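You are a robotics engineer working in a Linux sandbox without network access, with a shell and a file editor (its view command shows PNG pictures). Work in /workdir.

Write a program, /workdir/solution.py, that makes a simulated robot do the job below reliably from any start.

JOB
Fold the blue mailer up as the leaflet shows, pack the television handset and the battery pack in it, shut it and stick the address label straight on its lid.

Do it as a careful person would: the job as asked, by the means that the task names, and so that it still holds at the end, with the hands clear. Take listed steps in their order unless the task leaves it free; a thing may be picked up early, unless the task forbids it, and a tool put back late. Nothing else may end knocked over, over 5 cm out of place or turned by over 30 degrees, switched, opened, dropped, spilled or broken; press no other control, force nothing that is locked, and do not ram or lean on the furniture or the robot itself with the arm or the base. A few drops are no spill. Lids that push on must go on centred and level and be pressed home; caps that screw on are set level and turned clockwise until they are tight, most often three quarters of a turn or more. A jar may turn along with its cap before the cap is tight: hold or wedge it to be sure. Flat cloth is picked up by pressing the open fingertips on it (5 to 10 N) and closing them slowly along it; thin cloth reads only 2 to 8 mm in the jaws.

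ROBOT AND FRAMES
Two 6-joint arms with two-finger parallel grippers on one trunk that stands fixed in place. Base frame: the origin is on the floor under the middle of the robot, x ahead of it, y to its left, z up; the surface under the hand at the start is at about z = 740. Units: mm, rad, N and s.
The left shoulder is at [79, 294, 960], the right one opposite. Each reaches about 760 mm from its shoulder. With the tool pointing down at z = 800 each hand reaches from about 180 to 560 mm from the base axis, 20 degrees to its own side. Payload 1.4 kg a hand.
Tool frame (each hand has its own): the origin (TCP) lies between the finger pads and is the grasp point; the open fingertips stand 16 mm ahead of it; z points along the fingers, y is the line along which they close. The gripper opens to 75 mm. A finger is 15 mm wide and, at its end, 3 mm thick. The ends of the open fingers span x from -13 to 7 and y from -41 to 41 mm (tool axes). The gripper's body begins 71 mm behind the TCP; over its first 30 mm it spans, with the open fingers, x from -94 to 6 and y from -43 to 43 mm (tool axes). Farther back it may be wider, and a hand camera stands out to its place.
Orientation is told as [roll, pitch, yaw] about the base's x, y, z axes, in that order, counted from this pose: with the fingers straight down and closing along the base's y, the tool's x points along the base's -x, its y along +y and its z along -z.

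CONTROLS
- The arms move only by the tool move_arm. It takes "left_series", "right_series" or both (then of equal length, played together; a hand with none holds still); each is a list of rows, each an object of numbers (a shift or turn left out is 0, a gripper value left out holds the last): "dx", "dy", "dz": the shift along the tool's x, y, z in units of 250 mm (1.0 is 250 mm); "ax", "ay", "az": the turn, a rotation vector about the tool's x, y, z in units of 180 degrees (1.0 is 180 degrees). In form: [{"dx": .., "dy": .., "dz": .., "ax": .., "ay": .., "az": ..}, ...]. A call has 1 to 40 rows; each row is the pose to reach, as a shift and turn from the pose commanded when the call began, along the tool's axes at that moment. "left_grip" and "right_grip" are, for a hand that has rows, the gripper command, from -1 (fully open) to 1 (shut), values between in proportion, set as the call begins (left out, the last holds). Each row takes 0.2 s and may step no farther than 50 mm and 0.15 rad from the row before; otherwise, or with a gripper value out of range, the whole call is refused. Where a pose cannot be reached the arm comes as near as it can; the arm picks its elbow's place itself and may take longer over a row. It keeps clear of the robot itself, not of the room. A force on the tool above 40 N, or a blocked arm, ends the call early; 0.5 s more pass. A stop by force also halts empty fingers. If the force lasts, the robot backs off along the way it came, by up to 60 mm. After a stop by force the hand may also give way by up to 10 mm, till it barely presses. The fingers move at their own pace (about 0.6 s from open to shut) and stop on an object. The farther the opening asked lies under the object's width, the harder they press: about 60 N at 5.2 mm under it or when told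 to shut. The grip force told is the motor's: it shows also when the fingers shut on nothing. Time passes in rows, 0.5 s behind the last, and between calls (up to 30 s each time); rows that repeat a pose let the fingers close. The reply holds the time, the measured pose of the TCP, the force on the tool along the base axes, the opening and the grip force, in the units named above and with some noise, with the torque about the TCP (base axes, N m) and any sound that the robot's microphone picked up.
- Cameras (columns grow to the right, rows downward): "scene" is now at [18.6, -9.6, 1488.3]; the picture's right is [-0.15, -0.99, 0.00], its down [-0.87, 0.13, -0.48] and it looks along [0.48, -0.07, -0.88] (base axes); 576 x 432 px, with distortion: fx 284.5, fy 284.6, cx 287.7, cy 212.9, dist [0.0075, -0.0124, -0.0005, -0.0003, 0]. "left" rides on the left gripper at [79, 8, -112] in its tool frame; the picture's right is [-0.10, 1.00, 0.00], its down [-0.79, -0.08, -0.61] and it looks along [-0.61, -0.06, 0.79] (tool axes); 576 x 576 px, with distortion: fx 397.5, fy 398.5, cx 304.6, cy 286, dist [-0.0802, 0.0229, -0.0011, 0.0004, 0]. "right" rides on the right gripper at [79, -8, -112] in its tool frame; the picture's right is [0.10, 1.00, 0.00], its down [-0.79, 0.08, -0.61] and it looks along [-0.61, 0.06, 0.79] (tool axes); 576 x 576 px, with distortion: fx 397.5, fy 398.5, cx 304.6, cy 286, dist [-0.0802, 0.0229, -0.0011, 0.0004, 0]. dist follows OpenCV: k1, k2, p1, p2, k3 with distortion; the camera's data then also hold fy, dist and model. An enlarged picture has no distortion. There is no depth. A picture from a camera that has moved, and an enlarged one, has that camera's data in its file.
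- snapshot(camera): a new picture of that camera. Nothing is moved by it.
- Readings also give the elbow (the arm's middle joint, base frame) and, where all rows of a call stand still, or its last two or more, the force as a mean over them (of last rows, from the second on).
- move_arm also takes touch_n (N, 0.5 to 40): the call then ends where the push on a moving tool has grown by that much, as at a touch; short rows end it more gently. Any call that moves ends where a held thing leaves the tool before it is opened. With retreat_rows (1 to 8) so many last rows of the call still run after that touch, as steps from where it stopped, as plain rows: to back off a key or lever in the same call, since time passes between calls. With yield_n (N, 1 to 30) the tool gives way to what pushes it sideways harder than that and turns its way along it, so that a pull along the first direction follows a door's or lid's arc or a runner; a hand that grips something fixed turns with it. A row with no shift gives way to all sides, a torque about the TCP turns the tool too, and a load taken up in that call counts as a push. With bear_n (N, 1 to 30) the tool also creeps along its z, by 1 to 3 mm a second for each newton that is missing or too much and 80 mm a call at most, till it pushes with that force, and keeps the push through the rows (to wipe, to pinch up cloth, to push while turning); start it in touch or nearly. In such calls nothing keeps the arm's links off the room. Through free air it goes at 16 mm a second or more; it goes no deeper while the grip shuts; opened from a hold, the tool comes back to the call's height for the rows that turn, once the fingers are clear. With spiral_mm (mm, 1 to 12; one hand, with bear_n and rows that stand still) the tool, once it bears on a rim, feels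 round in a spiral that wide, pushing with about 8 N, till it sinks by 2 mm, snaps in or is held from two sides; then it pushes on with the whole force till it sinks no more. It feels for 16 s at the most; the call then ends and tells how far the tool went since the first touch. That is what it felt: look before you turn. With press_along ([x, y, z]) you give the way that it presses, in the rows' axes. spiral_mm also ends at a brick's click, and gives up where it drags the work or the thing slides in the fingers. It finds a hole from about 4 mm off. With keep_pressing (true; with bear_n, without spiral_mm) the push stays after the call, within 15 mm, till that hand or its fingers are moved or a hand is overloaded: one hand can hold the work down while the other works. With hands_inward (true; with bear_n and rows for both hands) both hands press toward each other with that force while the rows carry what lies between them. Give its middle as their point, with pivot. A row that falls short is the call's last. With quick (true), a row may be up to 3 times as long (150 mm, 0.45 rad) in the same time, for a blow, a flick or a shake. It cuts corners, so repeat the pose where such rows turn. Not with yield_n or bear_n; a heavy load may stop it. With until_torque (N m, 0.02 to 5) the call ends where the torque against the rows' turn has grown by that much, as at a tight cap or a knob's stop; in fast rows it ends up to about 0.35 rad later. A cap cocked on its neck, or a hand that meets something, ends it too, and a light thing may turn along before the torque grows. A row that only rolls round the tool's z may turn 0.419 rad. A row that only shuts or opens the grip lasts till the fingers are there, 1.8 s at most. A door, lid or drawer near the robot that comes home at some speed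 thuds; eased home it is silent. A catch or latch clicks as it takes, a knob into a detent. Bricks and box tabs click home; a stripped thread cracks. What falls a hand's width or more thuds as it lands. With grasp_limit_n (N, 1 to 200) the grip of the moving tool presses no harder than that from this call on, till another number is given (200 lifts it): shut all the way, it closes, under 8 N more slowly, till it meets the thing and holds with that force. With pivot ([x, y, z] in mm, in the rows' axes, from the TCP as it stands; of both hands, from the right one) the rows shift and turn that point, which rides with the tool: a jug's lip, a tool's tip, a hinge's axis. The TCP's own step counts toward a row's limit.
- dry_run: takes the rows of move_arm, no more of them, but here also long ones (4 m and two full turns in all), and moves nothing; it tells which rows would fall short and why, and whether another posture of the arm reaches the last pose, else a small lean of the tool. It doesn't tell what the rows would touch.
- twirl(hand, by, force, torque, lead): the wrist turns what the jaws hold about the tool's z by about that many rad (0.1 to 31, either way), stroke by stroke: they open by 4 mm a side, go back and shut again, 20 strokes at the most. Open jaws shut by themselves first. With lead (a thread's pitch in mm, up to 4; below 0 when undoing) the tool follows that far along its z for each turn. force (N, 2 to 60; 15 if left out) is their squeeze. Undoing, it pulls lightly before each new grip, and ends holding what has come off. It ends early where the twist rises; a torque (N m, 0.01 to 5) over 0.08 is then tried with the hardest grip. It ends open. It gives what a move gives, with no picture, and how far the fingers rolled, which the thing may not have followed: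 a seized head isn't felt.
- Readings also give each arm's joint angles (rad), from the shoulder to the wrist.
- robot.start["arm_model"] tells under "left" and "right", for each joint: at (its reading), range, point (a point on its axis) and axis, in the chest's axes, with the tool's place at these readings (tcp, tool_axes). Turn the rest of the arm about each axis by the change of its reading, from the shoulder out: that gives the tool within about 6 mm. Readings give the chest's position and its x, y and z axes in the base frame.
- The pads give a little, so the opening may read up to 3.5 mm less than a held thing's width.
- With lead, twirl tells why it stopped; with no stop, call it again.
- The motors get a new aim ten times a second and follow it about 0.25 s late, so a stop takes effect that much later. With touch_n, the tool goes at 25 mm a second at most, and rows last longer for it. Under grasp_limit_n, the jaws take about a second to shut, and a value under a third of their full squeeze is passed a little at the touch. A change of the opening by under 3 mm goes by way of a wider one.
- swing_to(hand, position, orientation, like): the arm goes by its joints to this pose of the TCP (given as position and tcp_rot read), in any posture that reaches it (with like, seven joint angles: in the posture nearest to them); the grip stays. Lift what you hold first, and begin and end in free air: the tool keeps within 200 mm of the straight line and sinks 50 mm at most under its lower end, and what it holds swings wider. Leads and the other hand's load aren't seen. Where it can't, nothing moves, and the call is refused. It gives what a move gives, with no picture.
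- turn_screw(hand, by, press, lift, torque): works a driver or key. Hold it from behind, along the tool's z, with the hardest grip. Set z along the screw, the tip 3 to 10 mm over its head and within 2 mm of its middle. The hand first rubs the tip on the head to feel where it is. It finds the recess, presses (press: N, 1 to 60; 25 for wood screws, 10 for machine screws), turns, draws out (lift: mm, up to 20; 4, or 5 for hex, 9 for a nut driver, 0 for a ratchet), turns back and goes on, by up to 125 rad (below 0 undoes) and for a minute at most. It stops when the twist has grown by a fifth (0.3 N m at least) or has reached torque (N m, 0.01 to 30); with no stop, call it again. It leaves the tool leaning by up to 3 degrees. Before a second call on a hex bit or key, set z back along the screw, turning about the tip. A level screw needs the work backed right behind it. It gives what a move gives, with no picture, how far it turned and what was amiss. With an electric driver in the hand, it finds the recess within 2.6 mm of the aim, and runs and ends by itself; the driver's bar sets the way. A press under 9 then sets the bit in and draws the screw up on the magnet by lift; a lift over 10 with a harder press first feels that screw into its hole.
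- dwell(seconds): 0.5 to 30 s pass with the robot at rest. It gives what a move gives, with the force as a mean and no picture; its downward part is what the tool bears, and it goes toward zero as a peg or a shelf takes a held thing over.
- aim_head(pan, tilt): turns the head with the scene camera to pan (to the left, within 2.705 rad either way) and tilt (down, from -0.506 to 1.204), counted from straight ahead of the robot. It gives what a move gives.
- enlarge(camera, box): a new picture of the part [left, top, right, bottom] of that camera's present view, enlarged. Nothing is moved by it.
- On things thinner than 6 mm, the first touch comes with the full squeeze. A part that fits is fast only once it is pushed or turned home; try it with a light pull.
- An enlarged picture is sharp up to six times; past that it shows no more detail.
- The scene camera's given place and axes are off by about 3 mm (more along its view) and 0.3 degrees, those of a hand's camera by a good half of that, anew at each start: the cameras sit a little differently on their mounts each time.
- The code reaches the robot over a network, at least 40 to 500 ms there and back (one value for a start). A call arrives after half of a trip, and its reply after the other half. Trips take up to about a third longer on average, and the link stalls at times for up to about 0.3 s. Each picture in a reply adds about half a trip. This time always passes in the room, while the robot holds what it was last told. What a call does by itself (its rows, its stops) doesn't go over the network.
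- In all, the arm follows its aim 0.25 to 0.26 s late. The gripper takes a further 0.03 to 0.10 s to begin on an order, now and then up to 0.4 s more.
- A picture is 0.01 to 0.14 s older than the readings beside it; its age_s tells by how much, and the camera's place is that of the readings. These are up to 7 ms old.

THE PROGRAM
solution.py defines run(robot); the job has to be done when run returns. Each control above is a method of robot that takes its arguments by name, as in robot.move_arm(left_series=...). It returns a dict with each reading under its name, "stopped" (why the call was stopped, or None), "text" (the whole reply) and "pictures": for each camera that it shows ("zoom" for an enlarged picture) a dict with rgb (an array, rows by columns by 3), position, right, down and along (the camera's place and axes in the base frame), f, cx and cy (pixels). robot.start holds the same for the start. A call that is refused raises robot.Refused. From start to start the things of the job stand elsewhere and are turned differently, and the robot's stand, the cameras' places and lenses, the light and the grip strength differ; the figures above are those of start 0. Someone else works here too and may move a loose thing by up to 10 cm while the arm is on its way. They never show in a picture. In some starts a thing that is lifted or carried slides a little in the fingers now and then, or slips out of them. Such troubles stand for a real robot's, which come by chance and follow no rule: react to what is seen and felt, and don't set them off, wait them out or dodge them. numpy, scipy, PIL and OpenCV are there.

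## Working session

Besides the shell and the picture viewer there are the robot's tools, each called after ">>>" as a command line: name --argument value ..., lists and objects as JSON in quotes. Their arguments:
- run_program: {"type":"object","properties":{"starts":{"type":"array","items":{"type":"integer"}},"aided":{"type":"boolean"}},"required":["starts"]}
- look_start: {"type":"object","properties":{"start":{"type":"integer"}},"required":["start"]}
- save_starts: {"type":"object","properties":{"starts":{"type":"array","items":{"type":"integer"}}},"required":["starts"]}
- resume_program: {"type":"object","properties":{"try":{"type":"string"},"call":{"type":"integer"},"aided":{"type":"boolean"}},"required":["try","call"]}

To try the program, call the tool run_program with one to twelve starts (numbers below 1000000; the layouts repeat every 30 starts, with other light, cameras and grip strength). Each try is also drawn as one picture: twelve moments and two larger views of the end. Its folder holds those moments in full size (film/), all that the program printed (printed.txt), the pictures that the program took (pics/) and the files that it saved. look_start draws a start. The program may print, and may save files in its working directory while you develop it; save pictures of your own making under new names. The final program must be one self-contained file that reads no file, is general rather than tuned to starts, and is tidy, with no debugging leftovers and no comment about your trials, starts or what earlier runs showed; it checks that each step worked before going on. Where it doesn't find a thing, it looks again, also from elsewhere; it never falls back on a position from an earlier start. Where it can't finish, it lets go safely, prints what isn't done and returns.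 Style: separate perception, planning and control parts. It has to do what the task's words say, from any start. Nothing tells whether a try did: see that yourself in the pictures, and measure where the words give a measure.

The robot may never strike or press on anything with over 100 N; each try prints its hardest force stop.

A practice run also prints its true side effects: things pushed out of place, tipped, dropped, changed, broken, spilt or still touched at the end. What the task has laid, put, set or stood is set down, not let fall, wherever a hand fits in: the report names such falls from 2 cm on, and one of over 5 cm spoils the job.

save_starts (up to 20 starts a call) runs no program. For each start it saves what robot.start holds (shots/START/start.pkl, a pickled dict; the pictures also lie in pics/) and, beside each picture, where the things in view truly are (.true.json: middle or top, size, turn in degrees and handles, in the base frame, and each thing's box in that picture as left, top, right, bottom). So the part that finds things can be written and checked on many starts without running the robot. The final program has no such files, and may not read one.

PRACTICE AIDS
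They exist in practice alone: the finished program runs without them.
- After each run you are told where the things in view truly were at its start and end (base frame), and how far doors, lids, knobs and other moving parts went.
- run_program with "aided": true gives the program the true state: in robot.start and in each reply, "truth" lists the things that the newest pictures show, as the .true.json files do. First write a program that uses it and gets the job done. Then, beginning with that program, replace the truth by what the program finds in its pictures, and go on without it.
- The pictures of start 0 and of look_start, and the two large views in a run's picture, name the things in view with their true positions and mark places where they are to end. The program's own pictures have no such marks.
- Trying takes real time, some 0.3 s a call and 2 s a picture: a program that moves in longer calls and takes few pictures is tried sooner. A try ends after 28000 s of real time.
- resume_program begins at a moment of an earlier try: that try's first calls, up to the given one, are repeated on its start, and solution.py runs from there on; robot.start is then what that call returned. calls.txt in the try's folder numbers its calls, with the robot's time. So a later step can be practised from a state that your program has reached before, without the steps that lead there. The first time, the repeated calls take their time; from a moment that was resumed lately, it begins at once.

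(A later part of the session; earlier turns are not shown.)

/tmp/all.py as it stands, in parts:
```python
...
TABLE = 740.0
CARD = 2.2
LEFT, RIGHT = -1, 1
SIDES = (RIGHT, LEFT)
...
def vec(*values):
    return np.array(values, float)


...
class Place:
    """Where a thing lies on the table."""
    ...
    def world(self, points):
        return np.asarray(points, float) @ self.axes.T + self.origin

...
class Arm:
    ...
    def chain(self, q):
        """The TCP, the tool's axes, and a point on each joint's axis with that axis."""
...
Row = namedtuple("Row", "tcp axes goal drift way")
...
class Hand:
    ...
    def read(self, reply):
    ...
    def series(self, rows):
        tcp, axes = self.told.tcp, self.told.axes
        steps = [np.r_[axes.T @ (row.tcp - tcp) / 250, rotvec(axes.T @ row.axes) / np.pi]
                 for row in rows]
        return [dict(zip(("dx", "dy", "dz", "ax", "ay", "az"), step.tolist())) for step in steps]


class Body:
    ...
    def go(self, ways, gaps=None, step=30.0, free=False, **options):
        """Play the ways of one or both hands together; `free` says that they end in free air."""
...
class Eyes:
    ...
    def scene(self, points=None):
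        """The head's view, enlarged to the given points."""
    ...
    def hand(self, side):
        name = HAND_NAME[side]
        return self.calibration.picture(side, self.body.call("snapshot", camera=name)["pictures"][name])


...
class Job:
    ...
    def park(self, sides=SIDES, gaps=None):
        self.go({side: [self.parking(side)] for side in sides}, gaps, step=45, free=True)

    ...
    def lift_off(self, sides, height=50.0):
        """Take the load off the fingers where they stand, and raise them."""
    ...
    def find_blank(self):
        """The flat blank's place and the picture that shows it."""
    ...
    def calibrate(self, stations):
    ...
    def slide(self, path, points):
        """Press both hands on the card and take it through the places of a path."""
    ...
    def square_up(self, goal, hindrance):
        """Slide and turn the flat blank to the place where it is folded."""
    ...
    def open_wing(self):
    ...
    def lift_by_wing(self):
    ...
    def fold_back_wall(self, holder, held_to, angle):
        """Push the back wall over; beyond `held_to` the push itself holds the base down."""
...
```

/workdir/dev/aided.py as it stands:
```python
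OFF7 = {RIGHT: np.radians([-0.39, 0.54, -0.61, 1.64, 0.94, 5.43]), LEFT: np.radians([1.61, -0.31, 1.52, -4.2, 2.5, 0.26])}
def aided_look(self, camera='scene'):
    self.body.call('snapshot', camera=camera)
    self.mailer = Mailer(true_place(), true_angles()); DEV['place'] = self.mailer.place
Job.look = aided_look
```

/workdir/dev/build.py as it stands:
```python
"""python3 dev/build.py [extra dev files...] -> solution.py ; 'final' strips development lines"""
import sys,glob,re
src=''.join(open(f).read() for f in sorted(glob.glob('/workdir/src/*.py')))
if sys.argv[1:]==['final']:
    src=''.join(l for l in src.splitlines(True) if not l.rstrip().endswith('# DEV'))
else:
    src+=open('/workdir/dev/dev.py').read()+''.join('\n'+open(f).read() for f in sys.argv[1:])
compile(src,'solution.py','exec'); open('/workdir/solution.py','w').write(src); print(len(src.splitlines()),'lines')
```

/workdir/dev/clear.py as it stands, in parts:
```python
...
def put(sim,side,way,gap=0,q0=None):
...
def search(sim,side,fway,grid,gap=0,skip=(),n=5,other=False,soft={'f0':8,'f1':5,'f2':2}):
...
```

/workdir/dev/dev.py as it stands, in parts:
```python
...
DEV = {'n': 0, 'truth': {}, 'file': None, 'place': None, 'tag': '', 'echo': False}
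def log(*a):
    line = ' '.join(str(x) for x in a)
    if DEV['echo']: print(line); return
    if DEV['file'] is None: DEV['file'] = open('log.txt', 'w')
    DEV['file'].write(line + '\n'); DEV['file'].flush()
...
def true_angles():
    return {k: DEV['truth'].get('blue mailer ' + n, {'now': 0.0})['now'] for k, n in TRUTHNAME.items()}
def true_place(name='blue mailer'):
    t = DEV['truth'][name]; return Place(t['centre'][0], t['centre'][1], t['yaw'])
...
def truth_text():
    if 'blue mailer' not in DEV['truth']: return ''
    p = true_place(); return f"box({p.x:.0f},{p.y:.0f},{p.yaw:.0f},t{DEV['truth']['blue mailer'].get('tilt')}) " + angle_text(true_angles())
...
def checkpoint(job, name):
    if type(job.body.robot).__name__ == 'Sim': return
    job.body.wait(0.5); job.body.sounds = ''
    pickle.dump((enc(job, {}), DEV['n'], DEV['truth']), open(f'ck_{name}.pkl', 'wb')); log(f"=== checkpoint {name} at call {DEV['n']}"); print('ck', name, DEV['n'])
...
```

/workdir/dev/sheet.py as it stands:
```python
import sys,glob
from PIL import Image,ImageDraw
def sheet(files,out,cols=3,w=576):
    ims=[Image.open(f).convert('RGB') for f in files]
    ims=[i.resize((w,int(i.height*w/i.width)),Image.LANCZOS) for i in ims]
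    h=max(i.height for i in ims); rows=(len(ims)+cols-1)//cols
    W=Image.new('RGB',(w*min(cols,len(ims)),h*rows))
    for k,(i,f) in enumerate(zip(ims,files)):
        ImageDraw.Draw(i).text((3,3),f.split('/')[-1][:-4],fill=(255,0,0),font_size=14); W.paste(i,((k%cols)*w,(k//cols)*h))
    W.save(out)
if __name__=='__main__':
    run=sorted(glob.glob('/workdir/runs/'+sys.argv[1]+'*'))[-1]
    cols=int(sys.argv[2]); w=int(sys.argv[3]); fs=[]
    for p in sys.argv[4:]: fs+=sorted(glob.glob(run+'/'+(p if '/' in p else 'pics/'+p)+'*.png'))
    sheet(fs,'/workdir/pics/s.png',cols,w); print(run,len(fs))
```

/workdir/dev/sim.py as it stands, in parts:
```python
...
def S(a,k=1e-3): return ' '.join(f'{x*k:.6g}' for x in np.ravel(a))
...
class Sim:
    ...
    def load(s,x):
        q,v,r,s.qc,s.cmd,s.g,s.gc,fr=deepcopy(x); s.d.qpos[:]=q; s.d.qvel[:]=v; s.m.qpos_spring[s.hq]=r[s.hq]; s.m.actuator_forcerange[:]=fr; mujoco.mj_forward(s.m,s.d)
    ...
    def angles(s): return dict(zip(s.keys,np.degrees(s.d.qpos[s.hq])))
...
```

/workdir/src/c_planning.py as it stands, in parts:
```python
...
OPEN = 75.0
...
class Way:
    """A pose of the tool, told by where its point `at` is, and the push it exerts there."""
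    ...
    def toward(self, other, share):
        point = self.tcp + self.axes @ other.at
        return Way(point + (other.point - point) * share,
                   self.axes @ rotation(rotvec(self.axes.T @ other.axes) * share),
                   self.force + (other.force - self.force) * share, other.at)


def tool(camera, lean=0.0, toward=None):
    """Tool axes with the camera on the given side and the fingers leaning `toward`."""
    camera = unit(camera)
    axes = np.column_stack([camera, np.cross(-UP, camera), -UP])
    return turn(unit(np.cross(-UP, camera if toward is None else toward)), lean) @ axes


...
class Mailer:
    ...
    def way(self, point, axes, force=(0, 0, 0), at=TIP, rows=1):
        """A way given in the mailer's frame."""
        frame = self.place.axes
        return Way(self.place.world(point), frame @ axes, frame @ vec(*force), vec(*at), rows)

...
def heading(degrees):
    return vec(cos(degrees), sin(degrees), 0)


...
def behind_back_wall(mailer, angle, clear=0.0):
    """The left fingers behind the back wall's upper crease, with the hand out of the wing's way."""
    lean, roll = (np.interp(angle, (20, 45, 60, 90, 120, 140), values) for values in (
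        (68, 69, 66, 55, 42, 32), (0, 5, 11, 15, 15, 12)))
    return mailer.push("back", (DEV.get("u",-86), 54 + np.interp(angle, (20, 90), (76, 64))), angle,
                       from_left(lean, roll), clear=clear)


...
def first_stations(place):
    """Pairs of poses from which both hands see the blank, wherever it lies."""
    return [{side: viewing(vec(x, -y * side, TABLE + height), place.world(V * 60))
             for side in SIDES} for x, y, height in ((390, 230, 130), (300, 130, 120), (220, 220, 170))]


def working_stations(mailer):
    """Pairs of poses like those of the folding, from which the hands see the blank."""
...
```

```bash
cd /workdir && sed -i 's/DEV.get("u",-86)/-88/' src/c_planning.py && cat > dev/r2.py <<'E'
def shot(j,tag='',cams=()):
    p=j.mailer.place; j.eyes.scene(p.world([(u,v,w) for u in(-260,260) for v in(-130,260) for w in(0,150)]))
    for s in cams: j.eyes.hand(s)
    j.mailer=Mailer(j.mailer.place if DEV.get('keep') else true_place(),true_angles()); DEV['place']=j.mailer.place; log('##',tag,truth_text())
@guarded
def run(robot):
    j=Job(robot); j.park(gaps={1:OPEN,-1:OPEN}); j.find_blank()
    j.calibrate(first_stations(j.mailer.place))
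    j.square_up(Place(305,10,-90),(np.zeros((76,136)),(100,-680),10.))
    j.go({},{1:OPEN,-1:OPEN})
    j.calibrate(working_stations(j.mailer)); log('placed',j.mailer.place,true_place())
    checkpoint(j,'flat')
    for k in range(4):
        j.open_wing(); shot(j,'wing',[LEFT])
        if j.mailer.angles['wing',LEFT]>8: break
    j.lift_by_wing(); shot(j,'lift',[LEFT])
    checkpoint(j,'ajar')
    j.fold_back_wall(j.mailer.way((0,-25,CARD),tool(U,20,heading(135))),105,105); j.lift_off(SIDES); j.park(); shot(j,'pass1')
    p=j.mailer.place
    j.slide([p,Place(385,p.y,-90)],{s:vec(130*s,-10,CARD) for s in SIDES}); j.park(); shot(j,'slid')
    checkpoint(j,'half')
    j.fold_back_wall(j.mailer.way((5,-30,CARD),tool(U,41,V)),123,142); j.park(); shot(j,'pass2')
    checkpoint(j,'back')
E
python3 dev/build.py dev/aided.py dev/r2.py
```

```text
1258 lines
```

>>> run_program --starts '[15]' --aided true

```text
start 15: the program ran to its end; ended at 88 s after 51 calls; force stops 1, the hardest at 40 N; side effects: none; picture: runs/023_start15/film.png
truly, at the start (base frame, mm): blue mailer middle [424.0, -19.0, 741.0], turned -68.0 degrees; television handset middle [454.0, 353.0, 749.0], turned 38.0 degrees; blue mailer inside top [428.0, -17.0, 743.0], turned -68.0 degrees; battery pack middle [337.0, 358.0, 748.0], turned -22.0 degrees; address label middle [425.0, -375.0, 815.0], turned -100.0 degrees; blue mailer left inner wall middle [349.0, 163.0, 741.0], turned to 0.0 degrees (shut 90.0, open 0.0); blue mailer left wall top middle [362.0, 132.0, 741.0], turned to 0.0 degrees (shut 90.0, open 0.0); blue mailer left outer wall middle [375.0, 101.0, 741.0], turned to -0.0 degrees (shut 90.0, open 0.0); blue mailer left back ear middle [455.0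, 123.0, 741.0], turned to 0.0 degrees (shut 90.0, open 0.0); blue mailer left front ear middle [302.0, 59.0, 741.0], turned to -0.0 degrees (shut 90.0, open 0.0); blue mailer front wall middle [346.0, -51.0, 741.0], turned to 0.0 degrees (shut 90.0, open 0.0); blue mailer left lid wing middle [537.0, 147.0, 741.0], turned to 0.0 degrees (shut 90.0, open 0.0); blue mailer right front ear middle [392.0, -160.0, 741.0], turned to -0.0 degrees (shut 90.0, open 0.0); blue mailer back wall middle [502.0, 14.0, 741.0], turned to -0.0 degrees (shut 90.0, open 0.0); blue mailer right outer wall middle [473.0, -138.0, 741.0], turned to -0.0 degrees (shut 90.0, open 0.0); blue mailer right wall top middle [486.0, -169.0, 741.0], turned to 0.0 degrees (shut 90.0, open 0.0)
truly, at the end (base frame, mm): blue mailer middle [304.0, 7.0, 742.0], turned -89.0 degrees; television handset middle [454.0, 353.0, 749.0], turned 38.0 degrees; blue mailer inside top [308.0, 7.0, 743.0], turned -89.0 degrees; battery pack middle [337.0, 358.0, 748.0], turned -22.0 degrees; blue mailer right lid wing middle [473.0, -99.0, 742.0], turned to 0.4 degrees (shut 90.0, open 0.0); blue mailer left lid wing middle [469.0, 120.0, 742.0], turned to 0.1 degrees (shut 90.0, open 0.0); blue mailer lid middle [471.0, 10.0, 741.0], turned to 0.0 degrees (shut 90.0, open 0.0); blue mailer left back ear middle [385.0, 127.0, 742.0], turned to 0.2 degrees (shut 90.0, open 0.0); blue mailer right back ear middle [389.0, -110.0, 742.0], turned to 0.4 degrees (shut 90.0, open 0.0); blue mailer tuck flap middle [550.0, 12.0, 742.0], turned to 0.1 degrees (shut 90.0, open 0.0); blue mailer back wall middle [388.0, 9.0, 742.0], turned to -0.0 degrees (shut 90.0, open 0.0); blue mailer left wall top middle [301.0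, 170.0, 742.0], turned to 1.1 degrees (shut 90.0, open 0.0); blue mailer left outer wall middle [301.0, 136.0, 742.0], turned to 0.0 degrees (shut 90.0, open 0.0); blue mailer left inner wall middle [300.0, 203.0, 742.0], turned to -0.0 degrees (shut 90.0, open 0.0); blue mailer right outer wall middle [306.0, -122.0, 742.0], turned to 0.3 degrees (shut 90.0, open 0.0); blue mailer right wall top middle [306.0, -156.0, 742.0], turned to 1.2 degrees (shut 90.0, open 0.0)
truly, parts that move: blue mailer left inner wall turns from 90 (shut) to 0 (open) degrees: 0 at the start, 0 to 0 on the way, -0 at the end; blue mailer left wall top turns from 90 (shut) to 0 (open) degrees: 0 at the start, 0 to 1.3 on the way, 1.1 at the end; blue mailer left outer wall turns from 90 (shut) to 0 (open) degrees: -0 at the start, -0.1 to 0.1 on the way, 0 at the end; blue mailer left back ear turns from 90 (shut) to 0 (open) degrees: 0 at the start, 0 to 0.2 on the way, 0.2 at the end; blue mailer left front ear turns from 90 (shut) to 0 (open) degrees: -0 at the start, -0 to 0.1 on the way, 0.1 at the end; blue mailer front wall turns from 90 (shut) to 0 (open) degrees: 0 at the start, 0 to 0.3 on the way, 0.3 at the end; blue mailer left lid wing turns from 90 (shut) to 0 (open) degrees: 0 at the start, 0 to 0.1 on the way, 0.1 at the end; blue mailer right front ear turns from 90 (shut) to 0 (open) degrees: -0 at the start, -0.1 to 0.1 on the way, 0.1 at the end
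ck flat 50
EXC Setback('the move was stopped: stopped in row 13 (right hand): the force on the tool passed its limit at 40 N (the readings are from after the stop);
```

```bash
cd /workdir && cut -c1-260 runs/023*/log.txt | grep -v "hand<\|scene<" | sed -n 5,60p; python3 dev/sheet.py 023 4 380 'film/*'
```

```text
      > left hand out of reach, approached as far as the arm can: row 3 (row 3: the arm would meet the robot's body; short by 5.0 mm and 0.0 rad)
      > right hand out of reach, approached as far as the arm can: row 3 (row 3: the arm would meet the robot's body; short by 7.0 mm and 0.0 rad) box(424,-19,-68,t0)
[13] park<calibrate t=14 |r[ 221 -281  244] F[-2 -2 -2] g75 |l[-383  -31  244] F[ 0 -2 -2] g75 box(424,-19,-68,t0)
calibration {0: 1, 1: 3, -1: 3} [ 0.  -0.8  0.8 -3.3 -1.6  1.4 -1.3  0.3 -0.  -0.7 -0.9  0.3] [-0.6 -1.7  2.8 -0.   0.1 -1.5  0.9 -0.3 -0.8 -0.4 -0.1 -0.3 -0.1 -0.   0.5  0.1 -0.1 -0. ] rms [1.  0.3 0.5 0.6 0.6 0.7 0.6] [array([430.1, -13.5, -67. ])]
[15] reach<slide t=22 |r[138 -28  15] F[0 1 2] g0 |l[-134   26   16] F[0 0 1] g0 box(424,-19,-68,t0)
[16] bear<slide t=24 |r[135 -31   4] F[ 0 -1 13] g0 |l[-136   22    2] F[-1 -1 13] g0 box(424,-19,-68,t0)
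[17] slide<square_up t=28 |r[  46 -176    2] F[ 1  4 10] g0 |l[-190  -32    1] F[2 5 9] g0
      > right hand out of reach, approached as far as the arm can: row 16 (row 16: the arm would meet the robot's body; short by 5.0 mm and 0.0 rad) box(321,3,-85,t0)
[18] slide<square_up t=29 |l[-188  -32    2] F[ 0  5 10] g0
      > right hand out of reach, approached as far as the arm can: row 1 (row 1: the arm would meet the robot's body; short by 5.0 mm and 0.0 rad) box(321,3,-85,t0)
[19] slide<square_up t=30
      > right hand out of reach, approached as far as the arm can: row 1 (row 1: the arm would meet the robot's body; short by 4.0 mm and 0.0 rad) box(321,3,-85,t0)
[20] slide<square_up t=31
      > right hand out of reach, approached as far as the arm can: row 1 (row 1: the arm would meet the robot's body; short by 4.0 mm and 0.0 rad) box(321,3,-85,t0)
[21] lift_off<slide t=33 |r[  70 -153   39] F[ 0 -1 -1] g0 |l[-197  -31   49] F[ 0  0 -2] g0 box(327,2,-82,t0)
[22] park<square_up t=37 |r[ 250 -250  235] F[-2 -2 -2] g0 |l[-389  -25  244] F[ 0 -4 -3] g0 box(327,2,-82,t0)
[25] reach<slide t=43 |r[156   7   4] F[ 1 -1  9] g0 |l[-145   -1   10] F[-1  0  2] g0 box(327,2,-82,t0)
[26] bear<slide t=46 |l[-142   -1    2] F[ 0  1 16] g0 box(327,2,-82,t0)
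[27] slide<square_up t=47 |r[154  -8   2] F[ 4  8 15] g0 |l[-146   -5    2] F[ 1  6 11] g0 box(322,4,-83,t0)
[28] slide<square_up t=49 |r[133 -60   2] F[ 6  8 14] g0 |l[-151   -8    2] F[-2  1 15] g0 box(302,9,-89,t0)
[29] slide<square_up t=50 |r[131 -57   3] F[10  7 20] g0 |l[-150   -7    1] F[-4  2 18] g0 box(302,9,-89,t0)
[30] slide<square_up t=51 box(302,9,-89,t0)
[31] lift_off<slide t=54 |r[139 -34  38] F[-1 -1 -1] g0 |l[-154   -7   49] F[ 0 -1 -2] g0 box(303,9,-89,t0)
[32] park<square_up t=58 |r[331 -90 230] F[1 0 0] g0 |l[-335  -27  242] F[ 1 -1 -3] g0 box(303,9,-89,t0)
[35] run<run t=60 |r[348 -28 231] F[-2  0 -1] g75 |l[-323  -43  241] F[ 1 -2 -2] g75 box(303,9,-89,t0)
[36] calibrate<run t=63 |r[159  30  92] F[ 2 -1  0] g75 |l[-155   -7  102] F[-1 -1  1] g75 box(303,9,-89,t0)
[39] calibrate<run t=69 |r[139   7  98] F[ 0  3 -2] g75 |l[-134  -27  113] F[1 3 0] g75 box(303,9,-89,t0)
[42] calibrate<run t=72 |r[107 -35  96] F[0 2 0] g75 |l[-103  -68  107] F[ 0  3 -1] g75 box(303,9,-89,t0)
[45] calibrate<run t=75 |r[112 -52 114] F[-1  1  0] g75 |l[-111  -93  119] F[-2  0 -1] g75 box(303,9,-89,t0)
[48] park<calibrate t=78 |r[349 -34 232] F[-1 -5 -3] g75 |l[-323  -43  241] F[ 0 -2 -1] g75 box(303,9,-89,t0)
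calibration {0: 1, 1: 3, -1: 4} [ 0.3 -0.7  1.  -3.7 -1.4  1.3 -1.4  0.4 -0.1 -0.7 -0.6  0.5] [-0.7 -2.   2.8 -0.1 -0.4 -2.6  0.4  0.6 -0.8 -0.6 -0.1 -0.2 -1.1 -0.5  0.5  0.2 -0.4 -0.1] rms [0.9 0.4 0.3 0.7 0.9 0.8 0.5 0.6 0.6 1.  0.8 0.6 0.7 0.8 0.3] [array([
placed Place(x=np.float64(309.79547202739803), y=np.float64(13.726541017818247), yaw=np.float64(-87.79328750770186)) Place(x=303.0, y=9.0, yaw=-89.0)
[50] checkpoint<run t=85 box(303,9,-89,t0)
=== checkpoint flat at call 50
[51] reach<open_wing t=88 |r[ 58 172   8] F[0 1 0] g0 |l[-153  157    8] F[ 0 -1 -2] g0
      > stopped in row 13 (right hand): the force on the tool passed its limit at 40 N (the readings are from after the stop); the commanded pose is now the measured one box(304,7,-89,t0)
Traceback (most recent call last):
  File "solution.py", line 1193, in run
    try: f(robot)
         ~^^^^^^^
  File "solution.py", line 1249, in run
    j.open_wing(); shot(j,'wing',[LEFT])
    ~~~~~~~~~~~^^
  File "solution.py", line 1104, in open_wing
    self.reach({RIGHT: holder.moved(UP * 14), LEFT: mailer.way((-146, 174, 14), axes)},
    ~~~~~~~~~~^^^^^^^^^^^^^^^^^^^^^^^^^^^^^^^^^^^^^^^^^^^^^^^^^^^^^^^^^^^^^^^^^^^^^^^^^
  File "solution.py", line 996, in reach
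    self.go(tracks, gaps, step=45, free=True)
    ~~~~~~~^^^^^^^^^^^^^^^^^^^^^^^^^^^^^^^^^^
  File "solution.py", line 901, in go
    raise Setback(f"the move was stopped: {reply['stopped']}")
<run_path>.Setback: the move was stopped: stopped in row 13 (right hand): the force on the tool passed its limit at 40 N (the readings are from after the stop); the commanded pose is now the measured one

real time 144
/workdir/runs/023_start15 12
```

View /workdir/pics/s.png

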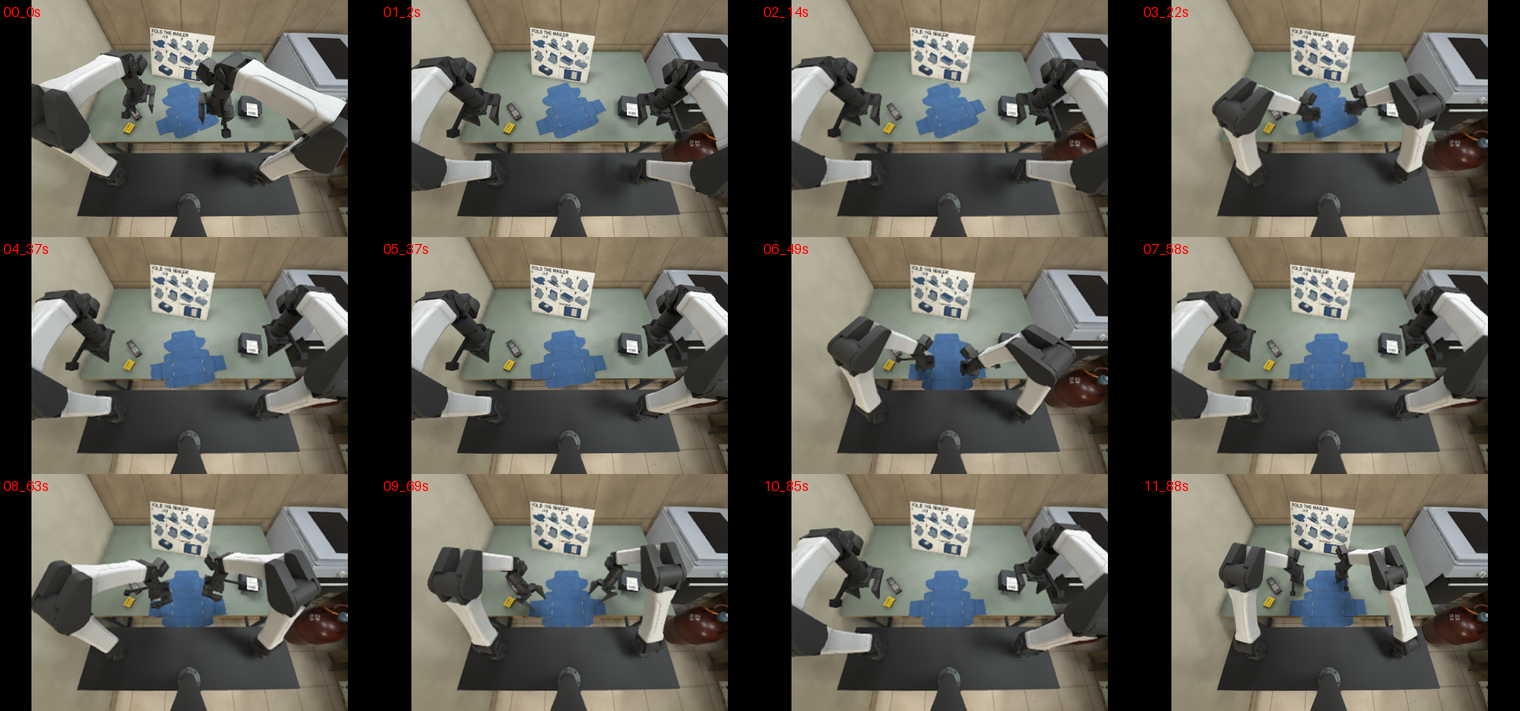

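```bash
cd /workdir && grep -l dry_run dev/e*.py; grep -h -m3 -i "fall short\|would" runs/00[3-9]*/printed.txt | cut -c1-400 | head -5; cat > dev/r3.py <<'E'
@guarded
def run(robot):
    j=Job(robot); j.park(); h=j.hands[RIGHT]; rng=np.random.default_rng(0); data=[]
    for k in range(110):
        c=rng.uniform(-200,-60); d=rng.uniform(-20,110); lean=rng.uniform(0,60); y=rng.uniform(-260,40); w=rng.choice([0,0,30,60,120])
        A=tool(heading(c),lean,heading(d)); xs=np.arange(380,140,-8.)
        ways=[h.way.toward(Way(vec(380,y,TABLE+w+60),A),s) for s in(.3,.6,1)]+[Way(vec(x,y,TABLE+w),A) for x in xs]
        rows=[Row(v.tcp,v.axes,None,None,None) for v in ways]
        r=robot.dry_run(right_series=h.series(rows)); data.append((A,y,w,xs,r['text']))
        if k<3: log(r['text'][:900],list(r))
    pickle.dump(data,open('dry.pkl','wb'))
    r=robot.swing_to(hand='right',position=[300,-300,950],orientation=[0,0,0]); log(r['text'])
E
python3 dev/build.py dev/r3.py
```

```text
1241 lines
```

>>> run_program --starts '[15]'

```text
start 15: the program ran to its end; ended at 24 s after 112 calls; force stops 0; side effects: none; picture: runs/024_start15/film.png
truly, at the start (base frame, mm): blue mailer middle [424.0, -19.0, 741.0], turned -68.0 degrees; television handset middle [454.0, 353.0, 749.0], turned 38.0 degrees; blue mailer inside top [428.0, -17.0, 743.0], turned -68.0 degrees; battery pack middle [337.0, 358.0, 748.0], turned -22.0 degrees; address label middle [425.0, -375.0, 815.0], turned -100.0 degrees; blue mailer left inner wall middle [349.0, 163.0, 741.0], turned to 0.0 degrees (shut 90.0, open 0.0); blue mailer left wall top middle [362.0, 132.0, 741.0], turned to 0.0 degrees (shut 90.0, open 0.0); blue mailer left outer wall middle [375.0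, 101.0, 741.0], turned to -0.0 degrees (shut 90.0, open 0.0); blue mailer left back ear middle [455.0, 123.0, 741.0], turned to 0.0 degrees (shut 90.0, open 0.0); blue mailer left front ear middle [302.0, 59.0, 741.0], turned to -0.0 degrees (shut 90.0, open 0.0); blue mailer front wall middle [346.0, -51.0, 741.0], turned to 0.0 degrees (shut 90.0, open 0.0); blue mailer left lid wing middle [537.0, 147.0, 741.0], turned to 0.0 degrees (shut 90.0, open 0.0); blue mailer right front ear middle [392.0, -160.0, 741.0], turned to -0.0 degrees (shut 90.0, open 0.0); blue mailer back wall middle [502.0, 14.0, 741.0], turned to -0.0 degrees (shut 90.0, open 0.0); blue mailer right outer wall middle [473.0, -138.0, 741.0], turned to -0.0 degrees (shut 90.0, open 0.0); blue mailer right wall top middle [486.0, -169.0, 741.0], turned to 0.0 degrees (shut 90.0, open 0.0)
truly, at the end (base frame, mm): blue mailer middle [424.0, -19.0, 741.0], turned -68.0 degrees; television handset middle [454.0, 353.0, 749.0], turned 38.0 degrees; blue mailer inside top [428.0, -17.0, 743.0], turned -68.0 degrees; battery pack middle [337.0, 358.0, 748.0], turned -22.0 degrees; address label middle [425.0, -375.0, 815.0], turned -100.0 degrees; label feeder middle [465.0, -382.0, 777.0], turned -100.0 degrees; blue mailer right front ear middle [392.0, -160.0, 741.0], turned to -0.0 degrees (shut 90.0, open 0.0); blue mailer right inner wall middle [499.0, -200.0, 741.0], turned to 0.0 degrees (shut 90.0, open 0.0); blue mailer right wall top middle [486.0, -169.0, 741.0], turned to 0.0 degrees (shut 90.0, open 0.0); blue mailer right outer wall middle [473.0, -138.0, 741.0], turned to -0.0 degrees (shut 90.0, open 0.0); blue mailer left inner wall middle [349.0, 163.0, 741.0], turned to 0.0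 degrees (shut 90.0, open 0.0); blue mailer front wall middle [346.0, -51.0, 741.0], turned to 0.0 degrees (shut 90.0, open 0.0); blue mailer left wall top middle [362.0, 132.0, 741.0], turned to 0.0 degrees (shut 90.0, open 0.0); blue mailer left outer wall middle [375.0, 101.0, 741.0], turned to -0.0 degrees (shut 90.0, open 0.0); blue mailer left front ear middle [302.0, 59.0, 741.0], turned to -0.0 degrees (shut 90.0, open 0.0); blue mailer right back ear middle [546.0, -97.0, 741.0], turned to 0.0 degrees (shut 90.0, open 0.0)
truly, parts that move: blue mailer left inner wall turns from 90 (shut) to 0 (open) degrees: 0 at the start, 0 to 0 on the way, 0 at the end; blue mailer left wall top turns from 90 (shut) to 0 (open) degrees: 0 at the start, 0 to 0 on the way, 0 at the end; blue mailer left outer wall turns from 90 (shut) to 0 (open) degrees: -0 at the start, -0 to -0 on the way, -0 at the end; blue mailer left back ear turns from 90 (shut) to 0 (open) degrees: 0 at the start, 0 to 0 on the way, 0 at the end; blue mailer left front ear turns from 90 (shut) to 0 (open) degrees: -0 at the start, -0 to -0 on the way, -0 at the end; blue mailer front wall turns from 90 (shut) to 0 (open) degrees: 0 at the start, 0 to 0 on the way, 0 at the end; blue mailer left lid wing turns from 90 (shut) to 0 (open) degrees: 0 at the start, 0 to 0 on the way, 0 at the end; blue mailer right front ear turns from 90 (shut) to 0 (open) degrees: -0 at the start, -0 to -0 on the way, -0 at the end
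```

```bash
cd /workdir && grep -v "^\[" runs/024*/log.txt | cut -c1-700 | head -24
```

```text
right hand would fall short: row 24, 25, 26, 27, 28, 29, 30, 31, 32, 33 (row 24: the arm would meet the robot's body; short by 8.0 mm and 0.0 rad; no clear posture reaches the last pose from here) ['stopped', 'text', 'right hand would fall short', 'pictures']
right hand would fall short: row 25, 26, 27, 28, 29, 30, 31, 32, 33 (row 25: the arm would meet the robot's body; short by 4.0 mm and 0.0 rad; no clear posture reaches the last pose from here) ['stopped', 'text', 'right hand would fall short', 'pictures']
right hand would fall short: row 20, 21, 22, 23, 24, 25, 26, 27, 28, 29, 30, 31, 32, 33 (row 20: the arm would meet the robot's body; short by 4.0 mm and 0.0 rad; no clear posture reaches the last pose from here) ['stopped', 'text', 'right hand would fall short', 'pictures']
t: 23.9
left_position: [248.2, 330.3, 1000.2]
left_tcp_rot: [0.0, 0.005, 0.002]
left_wrist_force: [1.3, -0.2, 0.5]
left_torque: [0.02, -0.02, 0.0]
left_finger_gap: 74.7
left_grasp_force: 0.1
left_joint angles: [-0.129, -0.136, 0.0, 1.873, 1.41, 1.571, -0.127]
left_elbow: [43.1, 298.9, 1220.2]
right_position: [300.7, -302.8, 954.8]
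right_tcp_rot: [-0.005, -0.012, 0.003]
right_wrist_force: [0.0, -0.9, 2.1]
right_torque: [0.0, 0.06, 0.04]
right_finger_gap: 75.2
right_grasp_force: 0.0
right_joint angles: [-0.007, 0.042, 0.0, 1.881, 1.206, 1.576, -0.01]
right_elbow: [92.5, -302.0, 1224.2]
chest position: [-0.1, 0.1, 960.0]
chest axes: [[1.0, 0.0, 0.0], [0.0, 1.0, 0.0], [0.0, 0.0, 1.0]]
head pan, tilt: [-0.002, 1.079]
real time 76
```

```bash
cd /workdir && cat > /tmp/t4.py <<'E'
exec(open('/workdir/dev/h.py').read())
import re
data=pickle.load(open(glob.glob('/workdir/runs/024*/dry.pkl')[0],'rb'))
sim=Sim(Place(600,300,-90),[]); A=sim.arms['right']; S_=[]
for R,y,w,xs,t in data:
    m=re.search(r"\(row (\d+): (.*?); short by ([\d.]+) mm",t)
    if not m or 'body' not in m.group(2) or int(m.group(1))<5: continue
    x=xs[int(m.group(1))-4]+float(m.group(3)); W=Way(vec(x,y,TABLE+w),R); q,e,mar=put(sim,RIGHT,W)
    if e>1: continue
    tcp,T,P,ax=A.chain(q); S_.append((x,y,w,tcp,T,P,ax))
print(len(S_))
def dist(p,x0,z0,z1): return np.hypot(max(p[0]-x0,0),max(z0-p[2],p[2]-z1,0))
# candidate points along the chain
rows=[]
for x,y,w,tcp,T,P,ax in S_:
    j5=tcp+T@(-44,0,-166); j4=P[3]-ax[3]*((P[3]-j5)@ax[3]); el=P[2]-ax[2]*((P[2]-j5)@ax[2]); cam=tcp+T@(79,-8,-112)
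    seg=lambda a,b:min(dist(a+(b-a)*s,152,878,894) for s in np.linspace(0,1,21))
    rows.append((x,y,w,seg(tcp+T@(-44,0,-80),j5),seg(j5,j4),seg(j4,el),dist(cam,152,878,894),seg(tcp+T@(-90,0,-75),tcp+T@(0,0,-75)),j5[0],j5[2]))
rows=np.array(rows); o=np.argsort(rows[:,3:8].min(1)); print(rows[o][::3].round())
pickle.dump(S_,open('/tmp/S.pkl','wb'))
E
python3 /tmp/t4.py
```

```text
105
[[ 229.  -21.   60.   66.   91.  161.    0.   36.  182.  980.]
 [ 189.  -76.   60.   60.   90.  149.    6.   20.  196.  973.]
 [ 183. -141.    0.   71.   76.  121.   12.   56.  223.  922.]
 [ 194.   19.   60.   73.   89.  133.   16.   34.  218.  954.]
 [ 300. -235.    0.   28.   19.   50.  100.  101.  180.  882.]
 [ 270.  -12.   30.  134.  131.  138.   21.  109.  283.  922.]
 [ 297.   14.    0.   31.   23.   40.  141.   75.  183.  879.]
 [ 264. -143.   30.  127.  132.  163.   26.   98.  269.  954.]
 [ 303.  -23.    0.   32.   28.   56.  122.  113.  184.  884.]
 [ 202.  -13.   60.   87.  124.  184.   32.   51.  239.  983.]
 [ 197.   18.  120.   66.  132.  206.   32.   38.  117. 1026.]
 [ 280. -200.   60.   65.   73.  124.   34.   73.  183.  960.]
 [ 238.   -9.   60.  114.  129.  153.   40.   84.  263.  960.]
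 [ 285. -233.    0.  148.  148.  167.   42.  128.  297.  925.]
 [ 321. -207.   60.  129.  128.  139.   44.  125.  270.  948.]
 [ 253.  -30.  120.   47.   89.  136.   59.   46.  125.  983.]
 [ 238. -101.    0.  160.  162.  168.   50.  124.  315.  874.]
 [ 228. -255.    0.   86.   89.  132.   52.   87.  236.  923.]
 [ 224. -173.   30.   90.  100.  140.   53.   75.  239.  944.]
 [ 237.  -63.   30.  109.  116.  137.   55.   89.  259.  938.]
 [ 192. -152.  120.   86.  155.  225.   68.   56.  177. 1047.]
 [ 174.  -18.  120.   85.  155.  224.   82.   57.  197. 1042.]
 [ 166.    1.  120.   83.  158.  230.   88.   57.  198. 1045.]
 [ 286.  -57.   30.   67.   68.  109.   60.   91.  204.  938.]
 [ 258.  -83.    0.  127.  127.  140.   62.  113.  277.  918.]
 [ 223. -153.   60.  110.  122.  160.   64.   83.  269.  927.]
 [ 274. -187.   30.   81.   93.  141.  143.   68.  225.  951.]
 [ 264.    7.    0.   88.   77.   81.  182.   70.  240.  894.]
 [ 254.  -59.    0.   71.   72.  119.  106.   87.  220.  920.]
 [ 325.  -51.   30.   94.   94.  121.   73.  121.  237.  935.]
 [ 330.  -92.   60.   93.   87.   93.   73.  118.  234.  938.]
 [ 239. -157.    0.   84.   90.  122.  132.   76.  238.  919.]
 [ 334.  -14.   30.   90.   90.  127.   80.  126.  236.  926.]
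 [ 245. -201.    0.   84.   89.  133.  120.   85.  236.  924.]
 [ 256. -163.    0.   87.   91.  134.  139.   85.  239.  922.]]
```

```bash
cd /workdir && cat > /tmp/t4.py <<'E'
import pickle,numpy as np,cv2
S=pickle.load(open('/tmp/S.pkl','rb'))
pts={'tcp':(0,0,0),'z-80':(0,0,-80),'body':(-44,0,-80),'mot':(-44,0,-125),'j5':(-44,0,-166),'z-166':(0,0,-166),'cam':(79,-8,-112),'j4':None}
ims=[]
for n,p in pts.items():
    im=np.full((330,380,3),255,np.uint8); f=lambda x,z:(int((x-50)*1.1),int((1080-z)*1.0))
    cv2.rectangle(im,f(50,894),f(152,878),(0,0,0),-1)
    for g in range(100,400,50): cv2.line(im,f(g,750),f(g,1080),(220,220,220)); cv2.putText(im,str(g),f(g,755),0,.35,(0,0,0))
    for g in range(800,1080,50): cv2.line(im,f(50,g),f(400,g),(220,220,220)); cv2.putText(im,str(g),f(52,g),0,.35,(0,0,0))
    for x,y,w,tcp,T,P,ax in S:
        j5=tcp+T@(-44,0,-166); q=tcp+T@p if p else P[3]-ax[3]*((P[3]-j5)@ax[3])
        cv2.circle(im,f(q[0],q[2]),3,(int(np.clip(-q[1],0,255)),0,int(255-np.clip(-q[1],0,255))),-1)
    cv2.putText(im,n,(5,15),0,.6,(0,120,0)); ims.append(im)
cv2.imwrite('/workdir/pics/s.png',np.vstack([np.hstack(ims[:4]),np.hstack(ims[4:])]))
E
python3 /tmp/t4.py
```

```text
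(no output)
```

View /workdir/pics/s.png

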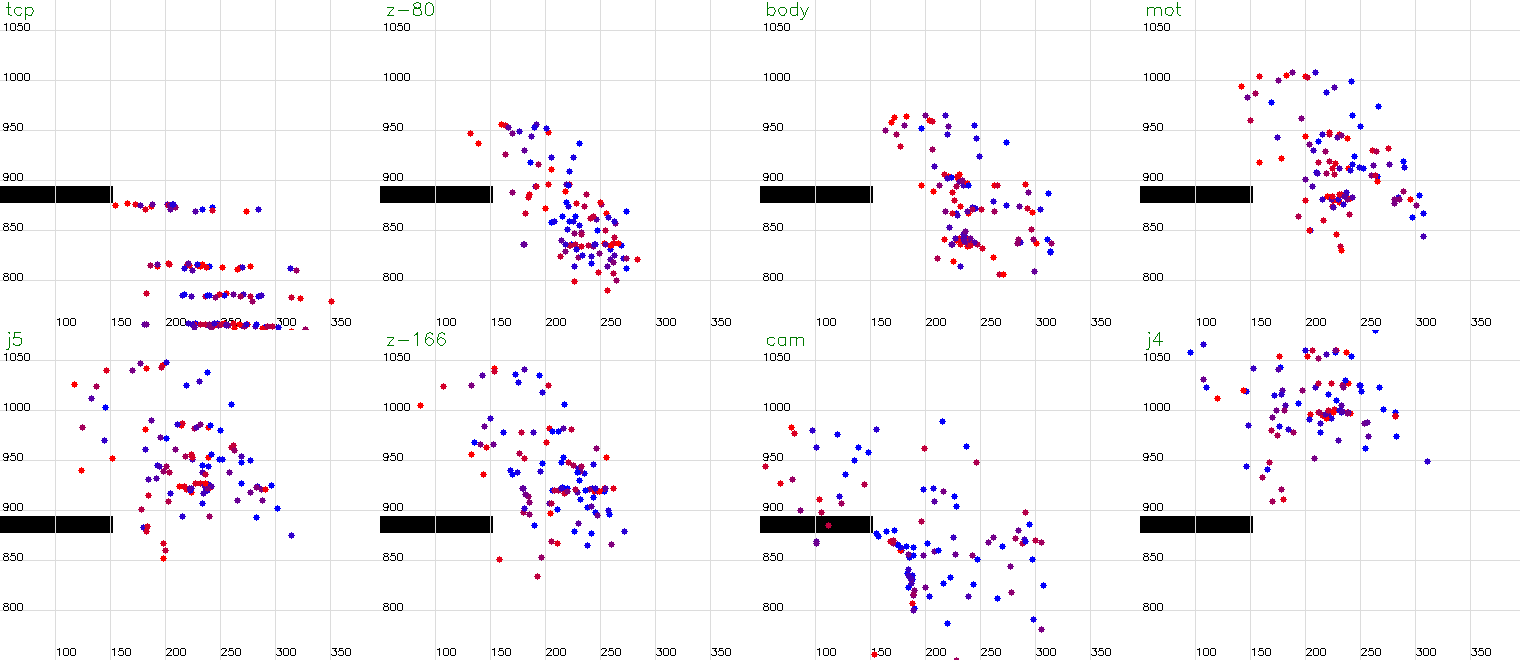

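```bash
cd /workdir && cat > /tmp/t4.py <<'E'
exec(open('/workdir/dev/h.py').read())
S_=pickle.load(open('/tmp/S.pkl','rb'))
def seg(a,b,n=5): return [np.array(a)+(np.array(b)-a)*s for s in np.linspace(0,1,n)]
def model(p):
    x0,z1,rc,rb,rf,rm,cx,cz,yb,xb=p; out=[]
    for x,y,w,tcp,T,P,ax in S_:
        def d(pts,r):
            Q=tcp+np.array(pts)@T.T; a,b=Q[:,0]-x0,Q[:,2]-z1
            return (np.hypot(np.maximum(a,0),np.maximum(b,0))+np.minimum(np.maximum(a,b),0)).min()-r
        out.append([d([(cx,-8,cz)],rc),d([(a,b,-80) for a in(xb,-5) for b in(-yb,yb)],rb),d(seg((0,38,10),(0,38,-60))+seg((0,-38,10),(0,-38,-60)),rf),d(seg((-44,0,-95),(-44,0,-166)),rm)])
    return np.array(out)
p0=np.array([160,835,28,12,10,35,79,-112,33,-83.])
f=least_squares(lambda p:np.r_[model(p).min(1),(p-p0)/20],p0,loss='cauchy',f_scale=4)
print(f.x); M=model(f.x); print(np.sort(M.min(1)).round()); print(np.bincount(M.argmin(1)))
for (x,y,w,tcp,T,P,ax),m in zip(S_,M):
    if abs(m.min())>12: print(round(x),round(y),w,m.round(),(tcp+T@(-44,0,-166)).round(),T[:,0].round(1),T[:,2].round(1))
E
python3 /tmp/t4.py
```

```text
[ 152.8  850.7   26.6   25.    23.4   46.7   86.6 -121.7   50.6  -80.7]
[-37. -19. -14. -13. -10.  -9.  -7.  -7.  -6.  -5.  -5.  -5.  -5.  -5.  -4.  -4.  -3.  -3.  -3.  -3.  -3.  -3.  -3.  -3.  -3.  -3.  -2.  -2.  -2.  -2.  -2.  -2.  -2.  -2.  -1.  -1.  -1.  -1.  -1.
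  -1.  -1.  -0.  -0.  -0.  -0.  -0.  -0.  -0.  -0.   0.   0.   0.   0.   0.   0.   0.   0.   0.   0.   1.   1.   1.   1.   1.   1.   1.   1.   1.   1.   1.   1.   2.   2.   2.   2.   2.   2.   2.
   2.   2.   2.   3.   3.   3.   4.   4.   5.   5.   6.   6.   7.   7.   8.   8.   8.   9.   9.  10.  11.  13.  14.  19.  31.  32.  58.]
[33 38 30  4]
237 39 60 [33. 16. 14. 56.] [215.  17. 985.] [-0.3 -0.9 -0.4] [ 0.2  0.3 -0.9]
273 -53 60 [115.  13.  48.  44.] [ 209. -127.  960.] [ 0.5 -0.7 -0.4] [ 0.2  0.6 -0.8]
228 -33 60 [114.  24.  19.  48.] [227. -80. 981.] [ 0.5 -0.8 -0.4] [-0.1  0.5 -0.9]
288 7 120 [ 98. -13.  32.  14.] [124.  50. 939.] [ 0.2 -0.9  0.4] [ 0.9 -0.  -0.5]
245 -251 120 [ 88.  67.  58. 108.] [ 261. -368. 1006.] [-1.   0.2 -0. ] [ 0.2  0.6 -0.8]
262 23 60 [ -1. -14.   9.  20.] [152.  31. 952.] [-0.2 -0.9 -0.4] [ 0.6  0.2 -0.7]
255 -131 0 [ 52. -19.  15.  -4.] [179. -72. 901.] [ 0.2 -1.   0.2] [ 0.4 -0.1 -0.9]
208 -203 120 [107.  77.  32. 103.] [ 239. -256. 1037.] [-1.   0.  -0.1] [ 0.1  0.3 -1. ]
303 -23 0 [-37.  44.  60.  -1.] [184. -40. 884.] [-0.6  0.3 -0.8] [ 0.8  0.  -0.6]
204 -143 120 [64. 44. 31. 81.] [ 251. -279.  980.] [-1. -0. -0.] [-0.   0.8 -0.7]
```

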